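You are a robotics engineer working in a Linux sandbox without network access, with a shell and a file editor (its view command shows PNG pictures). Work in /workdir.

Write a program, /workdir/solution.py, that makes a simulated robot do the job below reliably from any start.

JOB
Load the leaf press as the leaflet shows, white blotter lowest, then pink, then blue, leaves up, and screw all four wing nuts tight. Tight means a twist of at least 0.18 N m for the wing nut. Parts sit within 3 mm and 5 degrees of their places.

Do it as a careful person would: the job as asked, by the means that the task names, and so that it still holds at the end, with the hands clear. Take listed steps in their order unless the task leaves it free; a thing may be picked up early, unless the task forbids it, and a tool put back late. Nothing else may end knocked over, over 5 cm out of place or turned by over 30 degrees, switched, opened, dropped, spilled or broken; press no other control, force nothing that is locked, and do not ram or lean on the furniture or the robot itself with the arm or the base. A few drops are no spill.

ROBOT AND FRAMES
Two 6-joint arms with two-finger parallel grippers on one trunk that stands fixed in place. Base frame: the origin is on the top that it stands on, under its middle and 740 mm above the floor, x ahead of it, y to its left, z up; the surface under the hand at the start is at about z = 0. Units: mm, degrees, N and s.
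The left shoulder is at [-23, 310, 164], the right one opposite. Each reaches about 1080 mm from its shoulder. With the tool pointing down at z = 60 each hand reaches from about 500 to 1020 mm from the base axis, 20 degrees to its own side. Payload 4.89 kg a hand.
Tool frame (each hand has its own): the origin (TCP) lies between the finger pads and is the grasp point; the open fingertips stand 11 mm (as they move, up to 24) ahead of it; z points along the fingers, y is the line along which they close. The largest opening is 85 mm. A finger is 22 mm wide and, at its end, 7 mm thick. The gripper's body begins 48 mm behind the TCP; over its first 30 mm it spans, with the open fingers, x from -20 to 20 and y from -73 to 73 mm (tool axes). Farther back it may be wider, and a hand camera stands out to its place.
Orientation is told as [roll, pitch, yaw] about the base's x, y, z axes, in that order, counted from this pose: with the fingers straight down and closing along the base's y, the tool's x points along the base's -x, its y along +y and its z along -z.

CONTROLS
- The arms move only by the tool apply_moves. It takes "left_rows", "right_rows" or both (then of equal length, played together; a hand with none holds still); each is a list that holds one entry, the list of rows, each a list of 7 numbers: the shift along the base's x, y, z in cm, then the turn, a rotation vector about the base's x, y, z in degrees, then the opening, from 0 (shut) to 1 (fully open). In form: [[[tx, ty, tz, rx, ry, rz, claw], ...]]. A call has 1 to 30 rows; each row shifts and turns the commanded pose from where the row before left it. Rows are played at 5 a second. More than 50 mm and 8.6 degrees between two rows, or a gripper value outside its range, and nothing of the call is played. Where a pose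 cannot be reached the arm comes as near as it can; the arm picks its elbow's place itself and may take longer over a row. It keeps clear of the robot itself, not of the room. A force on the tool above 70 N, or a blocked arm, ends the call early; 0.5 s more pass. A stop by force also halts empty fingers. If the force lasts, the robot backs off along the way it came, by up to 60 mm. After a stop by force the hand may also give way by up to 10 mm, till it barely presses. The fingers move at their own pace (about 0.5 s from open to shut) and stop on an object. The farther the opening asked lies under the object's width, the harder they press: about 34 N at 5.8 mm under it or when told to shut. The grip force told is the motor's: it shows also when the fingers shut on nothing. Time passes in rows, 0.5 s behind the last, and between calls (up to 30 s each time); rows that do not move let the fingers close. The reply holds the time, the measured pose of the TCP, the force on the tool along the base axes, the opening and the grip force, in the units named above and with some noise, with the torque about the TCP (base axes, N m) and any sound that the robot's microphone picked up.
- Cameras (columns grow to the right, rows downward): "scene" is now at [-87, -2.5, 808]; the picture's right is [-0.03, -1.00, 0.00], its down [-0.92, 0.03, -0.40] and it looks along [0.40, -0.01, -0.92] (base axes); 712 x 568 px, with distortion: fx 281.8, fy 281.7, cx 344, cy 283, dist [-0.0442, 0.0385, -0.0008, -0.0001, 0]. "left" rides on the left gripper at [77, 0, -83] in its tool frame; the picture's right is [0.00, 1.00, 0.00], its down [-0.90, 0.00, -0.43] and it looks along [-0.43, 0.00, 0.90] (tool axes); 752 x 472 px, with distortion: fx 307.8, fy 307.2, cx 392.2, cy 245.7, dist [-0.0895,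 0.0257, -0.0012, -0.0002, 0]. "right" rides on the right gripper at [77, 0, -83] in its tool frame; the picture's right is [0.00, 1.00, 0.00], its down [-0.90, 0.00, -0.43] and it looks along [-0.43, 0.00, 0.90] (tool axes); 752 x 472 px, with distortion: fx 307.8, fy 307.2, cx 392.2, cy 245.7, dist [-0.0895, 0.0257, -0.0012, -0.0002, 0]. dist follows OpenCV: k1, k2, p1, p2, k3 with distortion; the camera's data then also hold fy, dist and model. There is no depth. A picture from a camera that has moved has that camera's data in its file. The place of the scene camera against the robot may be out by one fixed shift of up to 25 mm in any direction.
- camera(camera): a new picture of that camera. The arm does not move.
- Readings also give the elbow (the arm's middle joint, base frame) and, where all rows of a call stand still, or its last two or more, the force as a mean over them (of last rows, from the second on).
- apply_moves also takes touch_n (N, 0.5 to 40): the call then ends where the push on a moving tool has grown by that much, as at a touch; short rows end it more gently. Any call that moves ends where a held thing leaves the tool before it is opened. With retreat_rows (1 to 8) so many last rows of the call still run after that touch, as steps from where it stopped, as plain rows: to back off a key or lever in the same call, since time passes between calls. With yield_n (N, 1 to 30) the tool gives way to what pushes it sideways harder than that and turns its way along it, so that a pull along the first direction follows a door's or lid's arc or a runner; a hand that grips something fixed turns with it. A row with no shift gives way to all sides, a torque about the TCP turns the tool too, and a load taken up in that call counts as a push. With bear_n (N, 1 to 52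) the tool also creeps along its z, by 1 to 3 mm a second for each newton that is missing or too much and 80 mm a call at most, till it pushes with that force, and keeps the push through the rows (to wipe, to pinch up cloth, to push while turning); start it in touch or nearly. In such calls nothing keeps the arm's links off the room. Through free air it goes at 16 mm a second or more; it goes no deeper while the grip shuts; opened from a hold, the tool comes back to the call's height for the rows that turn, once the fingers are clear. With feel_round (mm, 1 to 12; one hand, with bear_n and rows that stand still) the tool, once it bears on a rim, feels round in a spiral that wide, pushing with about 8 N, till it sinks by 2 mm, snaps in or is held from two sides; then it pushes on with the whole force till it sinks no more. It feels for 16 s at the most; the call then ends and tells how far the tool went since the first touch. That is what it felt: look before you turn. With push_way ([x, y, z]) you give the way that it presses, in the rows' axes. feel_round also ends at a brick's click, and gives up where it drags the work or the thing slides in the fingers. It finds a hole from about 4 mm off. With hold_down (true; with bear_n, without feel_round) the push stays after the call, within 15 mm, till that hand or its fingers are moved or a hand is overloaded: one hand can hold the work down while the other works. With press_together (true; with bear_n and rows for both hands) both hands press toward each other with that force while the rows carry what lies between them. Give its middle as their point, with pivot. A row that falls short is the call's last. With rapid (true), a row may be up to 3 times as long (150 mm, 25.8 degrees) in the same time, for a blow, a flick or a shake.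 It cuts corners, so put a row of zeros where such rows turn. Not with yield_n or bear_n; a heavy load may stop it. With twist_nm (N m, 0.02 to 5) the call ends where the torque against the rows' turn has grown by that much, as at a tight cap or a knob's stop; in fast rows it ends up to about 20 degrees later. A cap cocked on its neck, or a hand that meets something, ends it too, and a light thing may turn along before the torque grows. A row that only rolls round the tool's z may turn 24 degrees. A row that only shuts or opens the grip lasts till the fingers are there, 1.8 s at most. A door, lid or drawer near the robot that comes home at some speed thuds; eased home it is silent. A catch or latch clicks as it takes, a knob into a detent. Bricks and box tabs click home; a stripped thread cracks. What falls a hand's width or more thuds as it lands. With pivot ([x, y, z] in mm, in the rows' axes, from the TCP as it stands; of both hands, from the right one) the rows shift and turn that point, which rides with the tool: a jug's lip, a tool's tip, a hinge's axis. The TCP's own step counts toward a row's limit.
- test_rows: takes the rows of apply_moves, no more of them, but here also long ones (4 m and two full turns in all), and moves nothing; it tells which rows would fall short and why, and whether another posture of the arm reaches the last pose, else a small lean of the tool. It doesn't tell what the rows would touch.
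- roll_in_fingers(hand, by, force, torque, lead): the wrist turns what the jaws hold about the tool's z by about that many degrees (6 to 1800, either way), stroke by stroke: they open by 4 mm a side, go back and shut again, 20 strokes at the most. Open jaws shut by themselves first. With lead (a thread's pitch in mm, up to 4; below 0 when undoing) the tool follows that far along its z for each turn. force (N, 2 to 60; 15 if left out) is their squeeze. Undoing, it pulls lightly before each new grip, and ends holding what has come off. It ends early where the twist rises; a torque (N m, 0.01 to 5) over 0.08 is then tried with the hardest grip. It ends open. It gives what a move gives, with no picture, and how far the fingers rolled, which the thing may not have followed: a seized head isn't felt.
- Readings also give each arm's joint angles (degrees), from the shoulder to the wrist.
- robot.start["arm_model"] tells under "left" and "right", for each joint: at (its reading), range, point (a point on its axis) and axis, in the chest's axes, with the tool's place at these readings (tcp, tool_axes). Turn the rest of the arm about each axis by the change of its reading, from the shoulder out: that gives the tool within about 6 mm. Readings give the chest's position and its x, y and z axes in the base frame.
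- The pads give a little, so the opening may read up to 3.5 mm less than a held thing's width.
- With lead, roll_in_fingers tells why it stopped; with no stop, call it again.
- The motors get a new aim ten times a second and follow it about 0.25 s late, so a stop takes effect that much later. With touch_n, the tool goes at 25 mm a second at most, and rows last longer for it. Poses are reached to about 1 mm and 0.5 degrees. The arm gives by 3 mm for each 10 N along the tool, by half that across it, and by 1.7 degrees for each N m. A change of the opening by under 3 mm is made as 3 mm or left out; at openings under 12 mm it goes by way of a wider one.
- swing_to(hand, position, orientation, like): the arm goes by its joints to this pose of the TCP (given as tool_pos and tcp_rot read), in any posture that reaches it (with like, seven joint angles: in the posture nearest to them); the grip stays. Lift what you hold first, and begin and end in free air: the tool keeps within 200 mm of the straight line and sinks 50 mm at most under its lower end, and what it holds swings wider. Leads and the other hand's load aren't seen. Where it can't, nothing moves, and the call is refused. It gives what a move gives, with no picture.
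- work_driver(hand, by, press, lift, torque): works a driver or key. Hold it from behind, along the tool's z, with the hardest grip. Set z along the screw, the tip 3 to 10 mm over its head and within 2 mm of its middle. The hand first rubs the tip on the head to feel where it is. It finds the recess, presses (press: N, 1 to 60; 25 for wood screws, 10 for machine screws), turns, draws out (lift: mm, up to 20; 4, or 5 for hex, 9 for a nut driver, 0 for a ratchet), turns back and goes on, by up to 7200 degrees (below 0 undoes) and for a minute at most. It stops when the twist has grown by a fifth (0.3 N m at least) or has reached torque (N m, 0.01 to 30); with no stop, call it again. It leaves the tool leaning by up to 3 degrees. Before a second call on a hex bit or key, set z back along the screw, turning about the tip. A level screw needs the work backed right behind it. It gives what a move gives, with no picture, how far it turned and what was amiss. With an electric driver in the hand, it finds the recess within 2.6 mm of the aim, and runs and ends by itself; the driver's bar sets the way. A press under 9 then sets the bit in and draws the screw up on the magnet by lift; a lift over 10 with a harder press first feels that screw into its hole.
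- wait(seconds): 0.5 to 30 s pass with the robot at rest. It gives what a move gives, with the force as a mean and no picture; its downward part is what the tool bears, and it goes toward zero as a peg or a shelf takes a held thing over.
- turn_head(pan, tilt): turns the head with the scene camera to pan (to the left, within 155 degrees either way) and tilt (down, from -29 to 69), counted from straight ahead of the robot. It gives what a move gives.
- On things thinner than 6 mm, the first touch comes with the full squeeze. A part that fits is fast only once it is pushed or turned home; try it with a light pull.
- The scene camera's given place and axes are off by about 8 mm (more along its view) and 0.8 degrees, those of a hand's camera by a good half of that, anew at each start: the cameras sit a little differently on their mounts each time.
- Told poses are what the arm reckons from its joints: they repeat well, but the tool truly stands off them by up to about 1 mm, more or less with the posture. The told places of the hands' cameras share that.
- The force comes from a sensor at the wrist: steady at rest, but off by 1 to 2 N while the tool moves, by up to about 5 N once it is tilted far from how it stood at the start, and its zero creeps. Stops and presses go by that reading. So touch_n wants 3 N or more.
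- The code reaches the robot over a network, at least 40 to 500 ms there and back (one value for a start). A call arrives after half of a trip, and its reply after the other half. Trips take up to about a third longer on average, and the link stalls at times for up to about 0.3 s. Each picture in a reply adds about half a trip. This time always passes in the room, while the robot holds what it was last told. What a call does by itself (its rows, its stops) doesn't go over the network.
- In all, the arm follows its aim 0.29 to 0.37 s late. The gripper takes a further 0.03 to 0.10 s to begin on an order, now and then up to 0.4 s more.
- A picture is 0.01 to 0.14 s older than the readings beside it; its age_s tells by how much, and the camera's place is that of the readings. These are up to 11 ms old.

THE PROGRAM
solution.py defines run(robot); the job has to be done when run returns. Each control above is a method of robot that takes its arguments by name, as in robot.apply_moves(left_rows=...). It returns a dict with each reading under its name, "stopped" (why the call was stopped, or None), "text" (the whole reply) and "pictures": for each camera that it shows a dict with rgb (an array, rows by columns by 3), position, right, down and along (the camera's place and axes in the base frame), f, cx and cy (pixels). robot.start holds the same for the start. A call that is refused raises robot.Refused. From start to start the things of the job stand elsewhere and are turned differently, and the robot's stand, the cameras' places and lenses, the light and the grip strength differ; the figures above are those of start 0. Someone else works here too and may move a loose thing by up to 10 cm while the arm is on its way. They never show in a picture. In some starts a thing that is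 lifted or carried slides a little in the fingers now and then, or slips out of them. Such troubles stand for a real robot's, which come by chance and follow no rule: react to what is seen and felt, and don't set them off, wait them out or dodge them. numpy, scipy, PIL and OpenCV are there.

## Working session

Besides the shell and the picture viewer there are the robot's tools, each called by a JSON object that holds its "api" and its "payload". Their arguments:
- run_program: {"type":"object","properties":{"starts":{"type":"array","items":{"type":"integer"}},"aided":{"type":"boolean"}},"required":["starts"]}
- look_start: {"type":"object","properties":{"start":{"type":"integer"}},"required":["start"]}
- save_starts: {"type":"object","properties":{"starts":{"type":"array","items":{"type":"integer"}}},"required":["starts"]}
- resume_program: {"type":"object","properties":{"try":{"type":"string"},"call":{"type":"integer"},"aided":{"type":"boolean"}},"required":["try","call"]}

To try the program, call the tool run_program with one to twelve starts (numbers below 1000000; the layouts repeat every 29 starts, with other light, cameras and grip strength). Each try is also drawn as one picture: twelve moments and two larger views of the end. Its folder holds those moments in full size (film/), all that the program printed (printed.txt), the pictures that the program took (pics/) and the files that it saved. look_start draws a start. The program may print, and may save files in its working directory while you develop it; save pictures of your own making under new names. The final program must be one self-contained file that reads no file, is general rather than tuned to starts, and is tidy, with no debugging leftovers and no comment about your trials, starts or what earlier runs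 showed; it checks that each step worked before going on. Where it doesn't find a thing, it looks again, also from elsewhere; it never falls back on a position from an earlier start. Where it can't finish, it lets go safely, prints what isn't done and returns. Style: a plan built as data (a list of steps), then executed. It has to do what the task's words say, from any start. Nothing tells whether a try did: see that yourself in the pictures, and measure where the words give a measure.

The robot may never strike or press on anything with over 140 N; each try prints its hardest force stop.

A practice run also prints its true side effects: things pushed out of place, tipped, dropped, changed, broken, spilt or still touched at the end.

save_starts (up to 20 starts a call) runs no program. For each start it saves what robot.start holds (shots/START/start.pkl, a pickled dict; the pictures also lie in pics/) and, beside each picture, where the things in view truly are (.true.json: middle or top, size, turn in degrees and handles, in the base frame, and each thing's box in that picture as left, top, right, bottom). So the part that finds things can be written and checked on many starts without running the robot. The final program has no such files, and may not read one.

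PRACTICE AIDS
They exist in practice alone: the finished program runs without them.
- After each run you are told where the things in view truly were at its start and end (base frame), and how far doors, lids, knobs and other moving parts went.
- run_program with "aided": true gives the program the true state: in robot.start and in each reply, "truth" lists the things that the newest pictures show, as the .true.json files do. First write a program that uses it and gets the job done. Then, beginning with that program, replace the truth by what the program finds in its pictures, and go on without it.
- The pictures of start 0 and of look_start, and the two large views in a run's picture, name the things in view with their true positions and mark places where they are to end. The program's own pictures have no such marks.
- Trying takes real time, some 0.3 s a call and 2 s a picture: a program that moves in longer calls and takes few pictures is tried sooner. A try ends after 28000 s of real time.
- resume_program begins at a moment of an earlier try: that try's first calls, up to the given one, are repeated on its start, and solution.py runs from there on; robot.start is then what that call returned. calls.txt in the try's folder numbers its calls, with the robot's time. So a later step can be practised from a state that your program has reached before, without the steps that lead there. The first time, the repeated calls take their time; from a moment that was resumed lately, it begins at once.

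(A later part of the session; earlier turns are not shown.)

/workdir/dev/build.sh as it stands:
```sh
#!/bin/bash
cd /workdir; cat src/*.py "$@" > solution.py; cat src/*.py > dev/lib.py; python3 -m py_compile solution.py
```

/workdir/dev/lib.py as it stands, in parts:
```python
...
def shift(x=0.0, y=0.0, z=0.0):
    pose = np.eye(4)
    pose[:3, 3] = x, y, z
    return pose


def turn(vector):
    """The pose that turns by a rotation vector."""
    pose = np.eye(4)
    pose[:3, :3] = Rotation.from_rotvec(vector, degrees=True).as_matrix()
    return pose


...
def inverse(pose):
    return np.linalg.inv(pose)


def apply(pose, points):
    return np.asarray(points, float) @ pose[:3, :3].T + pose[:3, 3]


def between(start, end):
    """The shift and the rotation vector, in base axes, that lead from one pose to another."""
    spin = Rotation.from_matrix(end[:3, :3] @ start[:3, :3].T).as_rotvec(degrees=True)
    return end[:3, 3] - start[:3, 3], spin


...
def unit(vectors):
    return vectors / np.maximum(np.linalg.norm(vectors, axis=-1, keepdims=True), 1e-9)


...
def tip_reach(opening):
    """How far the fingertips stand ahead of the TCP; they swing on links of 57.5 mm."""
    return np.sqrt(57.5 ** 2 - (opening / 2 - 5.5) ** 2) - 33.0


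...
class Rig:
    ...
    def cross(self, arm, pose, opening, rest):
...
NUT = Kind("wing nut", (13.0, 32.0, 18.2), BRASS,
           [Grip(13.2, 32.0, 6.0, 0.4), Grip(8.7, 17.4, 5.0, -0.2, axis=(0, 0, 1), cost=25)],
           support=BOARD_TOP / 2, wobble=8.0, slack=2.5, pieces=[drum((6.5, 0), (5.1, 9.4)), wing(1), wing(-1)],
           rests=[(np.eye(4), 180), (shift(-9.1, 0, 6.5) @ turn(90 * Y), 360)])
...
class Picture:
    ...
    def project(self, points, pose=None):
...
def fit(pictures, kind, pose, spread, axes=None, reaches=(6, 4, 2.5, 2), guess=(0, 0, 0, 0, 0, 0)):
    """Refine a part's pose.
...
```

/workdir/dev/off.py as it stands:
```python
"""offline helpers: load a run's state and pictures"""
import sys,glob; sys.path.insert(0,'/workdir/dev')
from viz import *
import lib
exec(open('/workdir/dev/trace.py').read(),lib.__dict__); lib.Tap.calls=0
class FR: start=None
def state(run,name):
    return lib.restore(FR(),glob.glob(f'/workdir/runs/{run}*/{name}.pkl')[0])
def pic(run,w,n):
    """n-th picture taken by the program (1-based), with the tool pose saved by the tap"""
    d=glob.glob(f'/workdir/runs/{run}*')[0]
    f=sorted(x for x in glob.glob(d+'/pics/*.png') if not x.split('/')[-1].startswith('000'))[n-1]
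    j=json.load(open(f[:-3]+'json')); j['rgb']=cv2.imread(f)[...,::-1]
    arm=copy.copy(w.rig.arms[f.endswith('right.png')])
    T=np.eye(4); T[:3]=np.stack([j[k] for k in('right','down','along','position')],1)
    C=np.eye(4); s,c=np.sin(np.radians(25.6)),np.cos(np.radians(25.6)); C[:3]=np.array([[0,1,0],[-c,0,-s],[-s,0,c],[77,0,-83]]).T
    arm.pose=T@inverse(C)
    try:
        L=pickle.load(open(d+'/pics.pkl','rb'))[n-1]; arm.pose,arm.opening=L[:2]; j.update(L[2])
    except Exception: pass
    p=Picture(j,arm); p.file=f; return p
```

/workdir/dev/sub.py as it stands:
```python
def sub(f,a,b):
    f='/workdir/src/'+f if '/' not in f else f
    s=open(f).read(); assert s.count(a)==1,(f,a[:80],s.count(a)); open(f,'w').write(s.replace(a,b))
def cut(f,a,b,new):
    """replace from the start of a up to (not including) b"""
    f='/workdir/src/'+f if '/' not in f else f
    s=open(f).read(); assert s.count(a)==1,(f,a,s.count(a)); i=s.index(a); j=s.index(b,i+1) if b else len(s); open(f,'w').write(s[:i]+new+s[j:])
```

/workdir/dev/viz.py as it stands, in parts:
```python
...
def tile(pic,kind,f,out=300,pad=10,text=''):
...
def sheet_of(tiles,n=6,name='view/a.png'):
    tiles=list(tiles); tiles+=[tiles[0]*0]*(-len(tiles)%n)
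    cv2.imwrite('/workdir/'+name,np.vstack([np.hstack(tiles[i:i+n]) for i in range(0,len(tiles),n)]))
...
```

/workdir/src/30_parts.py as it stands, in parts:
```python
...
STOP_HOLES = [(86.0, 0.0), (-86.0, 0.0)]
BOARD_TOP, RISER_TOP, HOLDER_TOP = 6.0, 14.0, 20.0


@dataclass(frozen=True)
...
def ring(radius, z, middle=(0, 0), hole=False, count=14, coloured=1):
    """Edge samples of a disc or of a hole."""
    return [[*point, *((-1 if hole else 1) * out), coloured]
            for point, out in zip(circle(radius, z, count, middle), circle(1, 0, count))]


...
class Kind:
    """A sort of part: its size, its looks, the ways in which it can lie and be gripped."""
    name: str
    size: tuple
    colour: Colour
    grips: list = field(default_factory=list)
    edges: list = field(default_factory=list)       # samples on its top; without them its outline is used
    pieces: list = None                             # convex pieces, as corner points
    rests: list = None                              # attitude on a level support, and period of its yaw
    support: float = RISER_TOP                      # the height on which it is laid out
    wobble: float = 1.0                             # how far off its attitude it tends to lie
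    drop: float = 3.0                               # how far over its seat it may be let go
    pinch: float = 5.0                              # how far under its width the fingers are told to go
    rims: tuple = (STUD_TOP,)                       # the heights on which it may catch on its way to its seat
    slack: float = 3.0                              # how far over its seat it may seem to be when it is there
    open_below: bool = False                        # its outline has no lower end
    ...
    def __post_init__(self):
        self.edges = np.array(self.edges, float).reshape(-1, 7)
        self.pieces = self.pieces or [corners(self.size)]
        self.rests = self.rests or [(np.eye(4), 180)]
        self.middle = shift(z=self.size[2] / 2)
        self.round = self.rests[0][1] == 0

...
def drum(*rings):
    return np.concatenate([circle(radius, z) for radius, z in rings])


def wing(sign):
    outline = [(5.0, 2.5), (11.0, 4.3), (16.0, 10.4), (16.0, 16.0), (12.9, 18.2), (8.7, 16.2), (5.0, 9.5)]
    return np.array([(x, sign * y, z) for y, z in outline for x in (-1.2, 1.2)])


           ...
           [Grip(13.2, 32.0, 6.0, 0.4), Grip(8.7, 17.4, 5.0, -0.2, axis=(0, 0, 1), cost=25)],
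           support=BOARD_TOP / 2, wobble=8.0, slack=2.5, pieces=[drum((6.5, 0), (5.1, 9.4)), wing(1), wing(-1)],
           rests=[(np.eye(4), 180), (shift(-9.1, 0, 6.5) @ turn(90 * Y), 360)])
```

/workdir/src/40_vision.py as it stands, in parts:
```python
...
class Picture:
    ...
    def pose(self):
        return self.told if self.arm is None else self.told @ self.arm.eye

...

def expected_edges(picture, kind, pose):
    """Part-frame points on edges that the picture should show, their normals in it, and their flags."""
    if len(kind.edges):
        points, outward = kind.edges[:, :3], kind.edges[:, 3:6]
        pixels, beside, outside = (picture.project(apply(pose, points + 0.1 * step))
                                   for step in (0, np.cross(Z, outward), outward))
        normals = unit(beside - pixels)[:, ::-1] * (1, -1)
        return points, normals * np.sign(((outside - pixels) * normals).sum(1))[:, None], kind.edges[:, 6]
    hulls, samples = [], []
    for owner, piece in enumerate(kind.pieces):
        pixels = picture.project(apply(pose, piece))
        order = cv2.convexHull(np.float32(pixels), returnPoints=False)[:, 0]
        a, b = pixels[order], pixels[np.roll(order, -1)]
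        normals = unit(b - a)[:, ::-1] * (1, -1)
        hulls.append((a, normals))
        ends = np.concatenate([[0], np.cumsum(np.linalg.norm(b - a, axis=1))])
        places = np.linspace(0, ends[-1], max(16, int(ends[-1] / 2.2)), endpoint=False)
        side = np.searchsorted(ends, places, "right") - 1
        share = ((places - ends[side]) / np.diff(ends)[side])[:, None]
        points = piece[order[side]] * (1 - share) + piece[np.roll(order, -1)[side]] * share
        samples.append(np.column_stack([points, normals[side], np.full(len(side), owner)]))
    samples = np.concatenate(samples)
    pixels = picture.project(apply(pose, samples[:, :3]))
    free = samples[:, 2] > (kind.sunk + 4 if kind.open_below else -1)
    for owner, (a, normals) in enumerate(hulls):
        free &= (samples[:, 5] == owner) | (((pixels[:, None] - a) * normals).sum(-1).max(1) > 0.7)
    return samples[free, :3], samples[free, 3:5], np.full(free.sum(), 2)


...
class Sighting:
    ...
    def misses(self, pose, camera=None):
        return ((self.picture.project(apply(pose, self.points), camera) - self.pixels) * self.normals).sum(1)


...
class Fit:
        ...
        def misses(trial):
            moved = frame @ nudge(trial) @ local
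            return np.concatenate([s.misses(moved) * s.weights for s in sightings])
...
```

View /workdir/view/a.png

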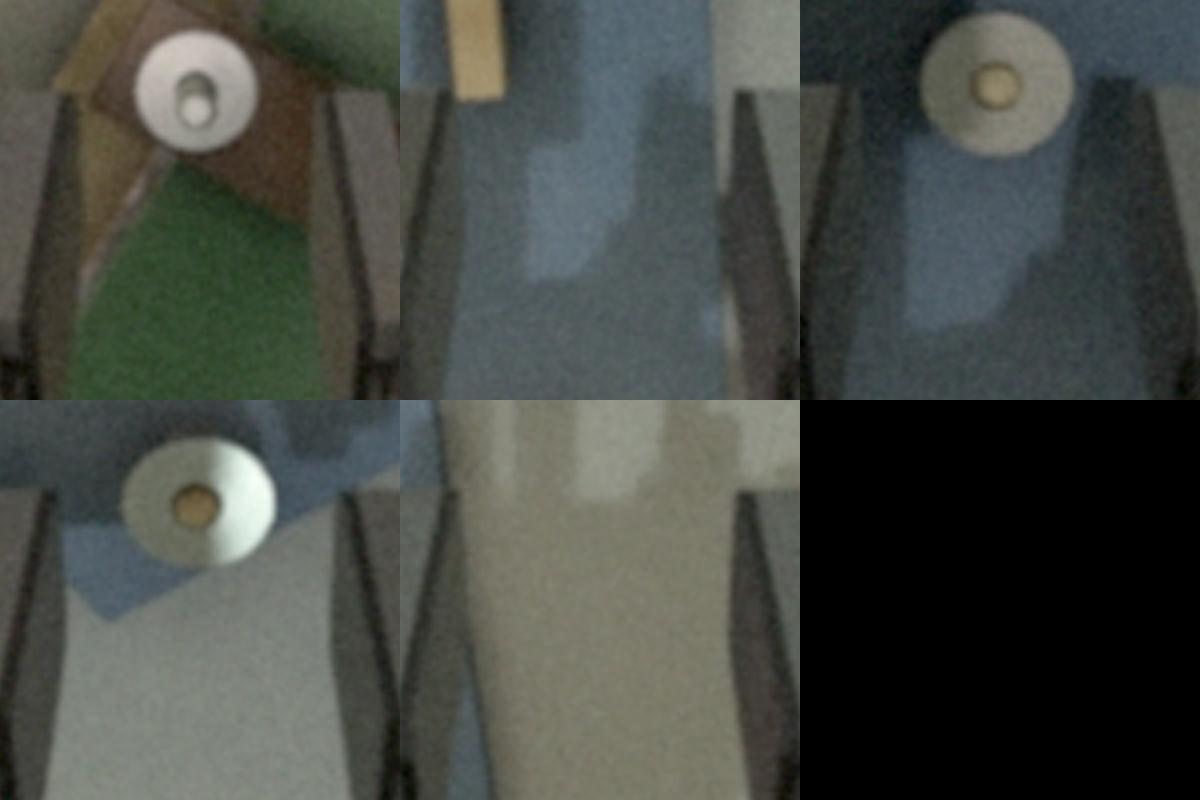

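```bash
cd /workdir; sed -i "s|f=sorted(x for x in glob.glob(d+'/pics/\*.png') if not x.split('/')\[-1\].startswith('000'))\[n-1\]|f=sorted((x for x in glob.glob(d+'/pics/*.png') if not x.split('/')[-1].startswith('000')),key=lambda x:int(x.split('/')[-1].split('_')[0]))[n-1]|" dev/off.py; cat > /tmp/t.py <<'EOF'
from off import *
w=state('029_start3','s16'); T=[]
for n in (129,130,137):
    p=pic('029_start3',w,n)
    g=p.tool@shift(0,0,tip_reach(32)-6+13.2)@turn(Y*180)
    f=fit([p],NUT,g,(2,2,1,2,3,2),reaches=(7,4,2.5,2)); print(n,*between(g,f.pose),(inverse(p.tool)@f.pose)[:3,3])
    T.append(tile(p,NUT,f,420,14))
    c=p.project(apply(f.pose,[0,0,8])); s=6; M=np.float32([[s,0,210-s*c[0]],[0,s,210-s*c[1]]])
    T.append(cv2.warpAffine(np.uint8(255*(p.rgb[...,::-1]/255)**.7),M,(420,420),flags=cv2.INTER_CUBIC))
sheet_of(T[::2]+T[1::2],3)
EOF
dev/py /tmp/t.py
```

```text
129 [-0.8 -2.   0.9] [-2.5  1.6  0.4] [ 2.  -0.4 29.7]
130 [-0.7 -1.5  0.7] [-1.3  1.3  1.2] [ 1.6 -0.2 29.9]
137 [-0.5 -1.4  0.7] [-2.4  0.8 -0.3] [ 1.4 -0.4 29.9]
```

View /workdir/view/a.png

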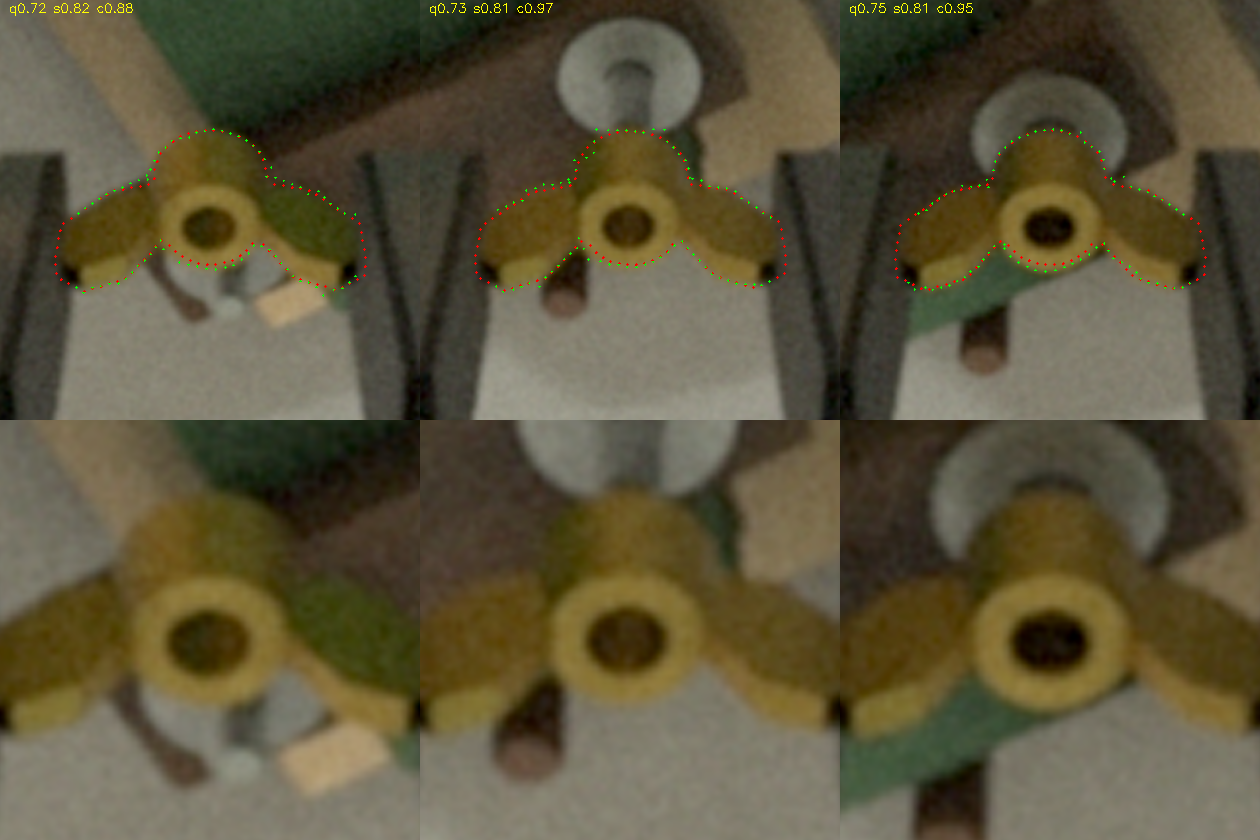

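```bash
cd /workdir; cat > /tmp/e.py <<'EOF'
from sub import *
sub('src/30_parts.py',"""    pieces: list = None  ""","""    marks: list = field(default_factory=list)       # samples on its top that add to its outline
    pieces: list = None  """)
sub('src/30_parts.py',"""        self.edges = np.array(self.edges, float).reshape(-1, 7)
""","""        self.edges, self.marks = (np.array(samples, float).reshape(-1, 7) for samples in (self.edges, self.marks))
""")
sub('src/30_parts.py',"""           support=BOARD_TOP / 2, wobble=8.0, slack=2.5, pieces=[drum((6.5, 0), (5.1, 9.4)), wing(1), wing(-1)],
""","""           support=BOARD_TOP / 2, wobble=8.0, slack=2.5, pieces=[drum((6.5, 0), (5.1, BOSS_TOP)), wing(1), wing(-1)],
           marks=ring(2.7, BOSS_TOP, hole=True, count=24),
""")
sub('src/30_parts.py',"BOARD_TOP, RISER_TOP, HOLDER_TOP = 6.0, 14.0, 20.0\n","BOARD_TOP, RISER_TOP, HOLDER_TOP = 6.0, 14.0, 20.0\nBOSS_TOP, WING_THICKNESS, PITCH = 9.4, 2.4, 1.0     # of a wing nut\n")
cut('src/40_vision.py','def expected_edges(','    hulls, samples = [], []','''def expected_edges(picture, kind, pose):
    """Part-frame points on edges that the picture should show, their normals in it, and their flags."""
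    if len(kind.edges):
        return drawn_edges(picture, kind.edges, pose)
    outline = outline_edges(picture, kind, pose)
    if len(kind.marks) and unit(picture.pose[:3, 3] - pose[:3, 3]) @ pose[:3, 2] > 0.65:
        return [np.concatenate(pair) for pair in zip(outline, drawn_edges(picture, kind.marks, pose))]
    return outline


def drawn_edges(picture, samples, pose):
    points, outward = samples[:, :3], samples[:, 3:6]
    pixels, beside, outside = (picture.project(apply(pose, points + 0.1 * step))
                               for step in (0, np.cross(Z, outward), outward))
    normals = unit(beside - pixels)[:, ::-1] * (1, -1)
    return points, normals * np.sign(((outside - pixels) * normals).sum(1))[:, None], samples[:, 6]


def outline_edges(picture, kind, pose):
''')
EOF
cat dev/sub.py; dev/py /tmp/e.py; sed -n '/^def outline_edges/,+4p' src/40_vision.py; dev/build.sh
cat > /tmp/t.py <<'EOF'
from off import *
w=state('029_start3','s16'); T=[]
for n in range(129,138):
    p=pic('029_start3',w,n)
    g=p.tool@shift(0,0,tip_reach(32)-6+13.2)@turn(Y*180)
    f=fit([p],NUT,g,(2,2,.4,.5,2,1),reaches=(7,4,2.5,2)); s=f.sightings[0]; m=s.misses(f.pose); r=np.hypot(*s.points[:,:2].T)
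    L=inverse(p.tool)@f.pose
    print(n,L[:3,3],L[:3,2]*57,'hole',np.median(m[r<3]).round(2),'bottom',np.median(m[s.points[:,2]<.1]).round(2),'top',np.median(m[(abs(s.points[:,2]-9.4)<.01)&(r>4)]).round(2),'wing',np.median(m[r>7]).round(2),'%.2f'%f.quality)
    T.append(tile(p,NUT,f,420,8))
sheet_of(T[::3],3)
EOF
dev/py /tmp/t.py
```

```text
def sub(f,a,b):
    f='/workdir/src/'+f if '/' not in f else f
    s=open(f).read(); assert s.count(a)==1,(f,a[:80],s.count(a)); open(f,'w').write(s.replace(a,b))
def cut(f,a,b,new):
    """replace from the start of a up to (not including) b"""
    f='/workdir/src/'+f if '/' not in f else f
    s=open(f).read(); assert s.count(a)==1,(f,a,s.count(a)); i=s.index(a); j=s.index(b,i+1) if b else len(s); open(f,'w').write(s[:i]+new+s[j:])
def outline_edges(picture, kind, pose):
    hulls, samples = [], []
    for owner, piece in enumerate(kind.pieces):
        pixels = picture.project(apply(pose, piece))
        order = cv2.convexHull(np.float32(pixels), returnPoints=False)[:, 0]
129 [ 1.2 -0.2 30.4] [ -0.9  -0.9 -57. ] hole 0.44 bottom -0.32 top -0.87 wing -0.4 0.68
130 [ 1.1 -0.2 30.3] [ -0.6  -0.4 -57. ] hole 0.61 bottom -0.56 top -0.42 wing -0.29 0.74
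131 [ 1.1  0.1 30.4] [ -0.9  -1.  -57. ] hole 0.48 bottom -0.67 top -1.02 wing -0.77 0.62
132 [ 1.5  0.2 30.3] [ -0.6  -0.4 -57. ] hole 0.54 bottom -0.86 top -0.59 wing -0.33 0.81
133 [ 1.4 -0.2 30.3] [ -0.7  -0.7 -57. ] hole 0.38 bottom -0.73 top -0.74 wing -0.42 0.66
134 [ 1.2  0.1 30.3] [ -1.1  -1.1 -57. ] hole 0.42 bottom -0.57 top -0.69 wing -0.33 0.75
135 [ 1.6  0.1 30.3] [ -1.1  -1.1 -57. ] hole 0.4 bottom -0.9 top -0.74 wing -0.4 0.74
136 [ 1.2  0.2 30.4] [ -1.3  -1.4 -57. ] hole 0.38 bottom -0.57 top -0.9 wing -0.49 0.71
137 [ 0.9 -0.2 30.3] [ -0.7  -0.3 -57. ] hole 0.34 bottom -0.46 top -1.39 wing -0.35 0.77
```

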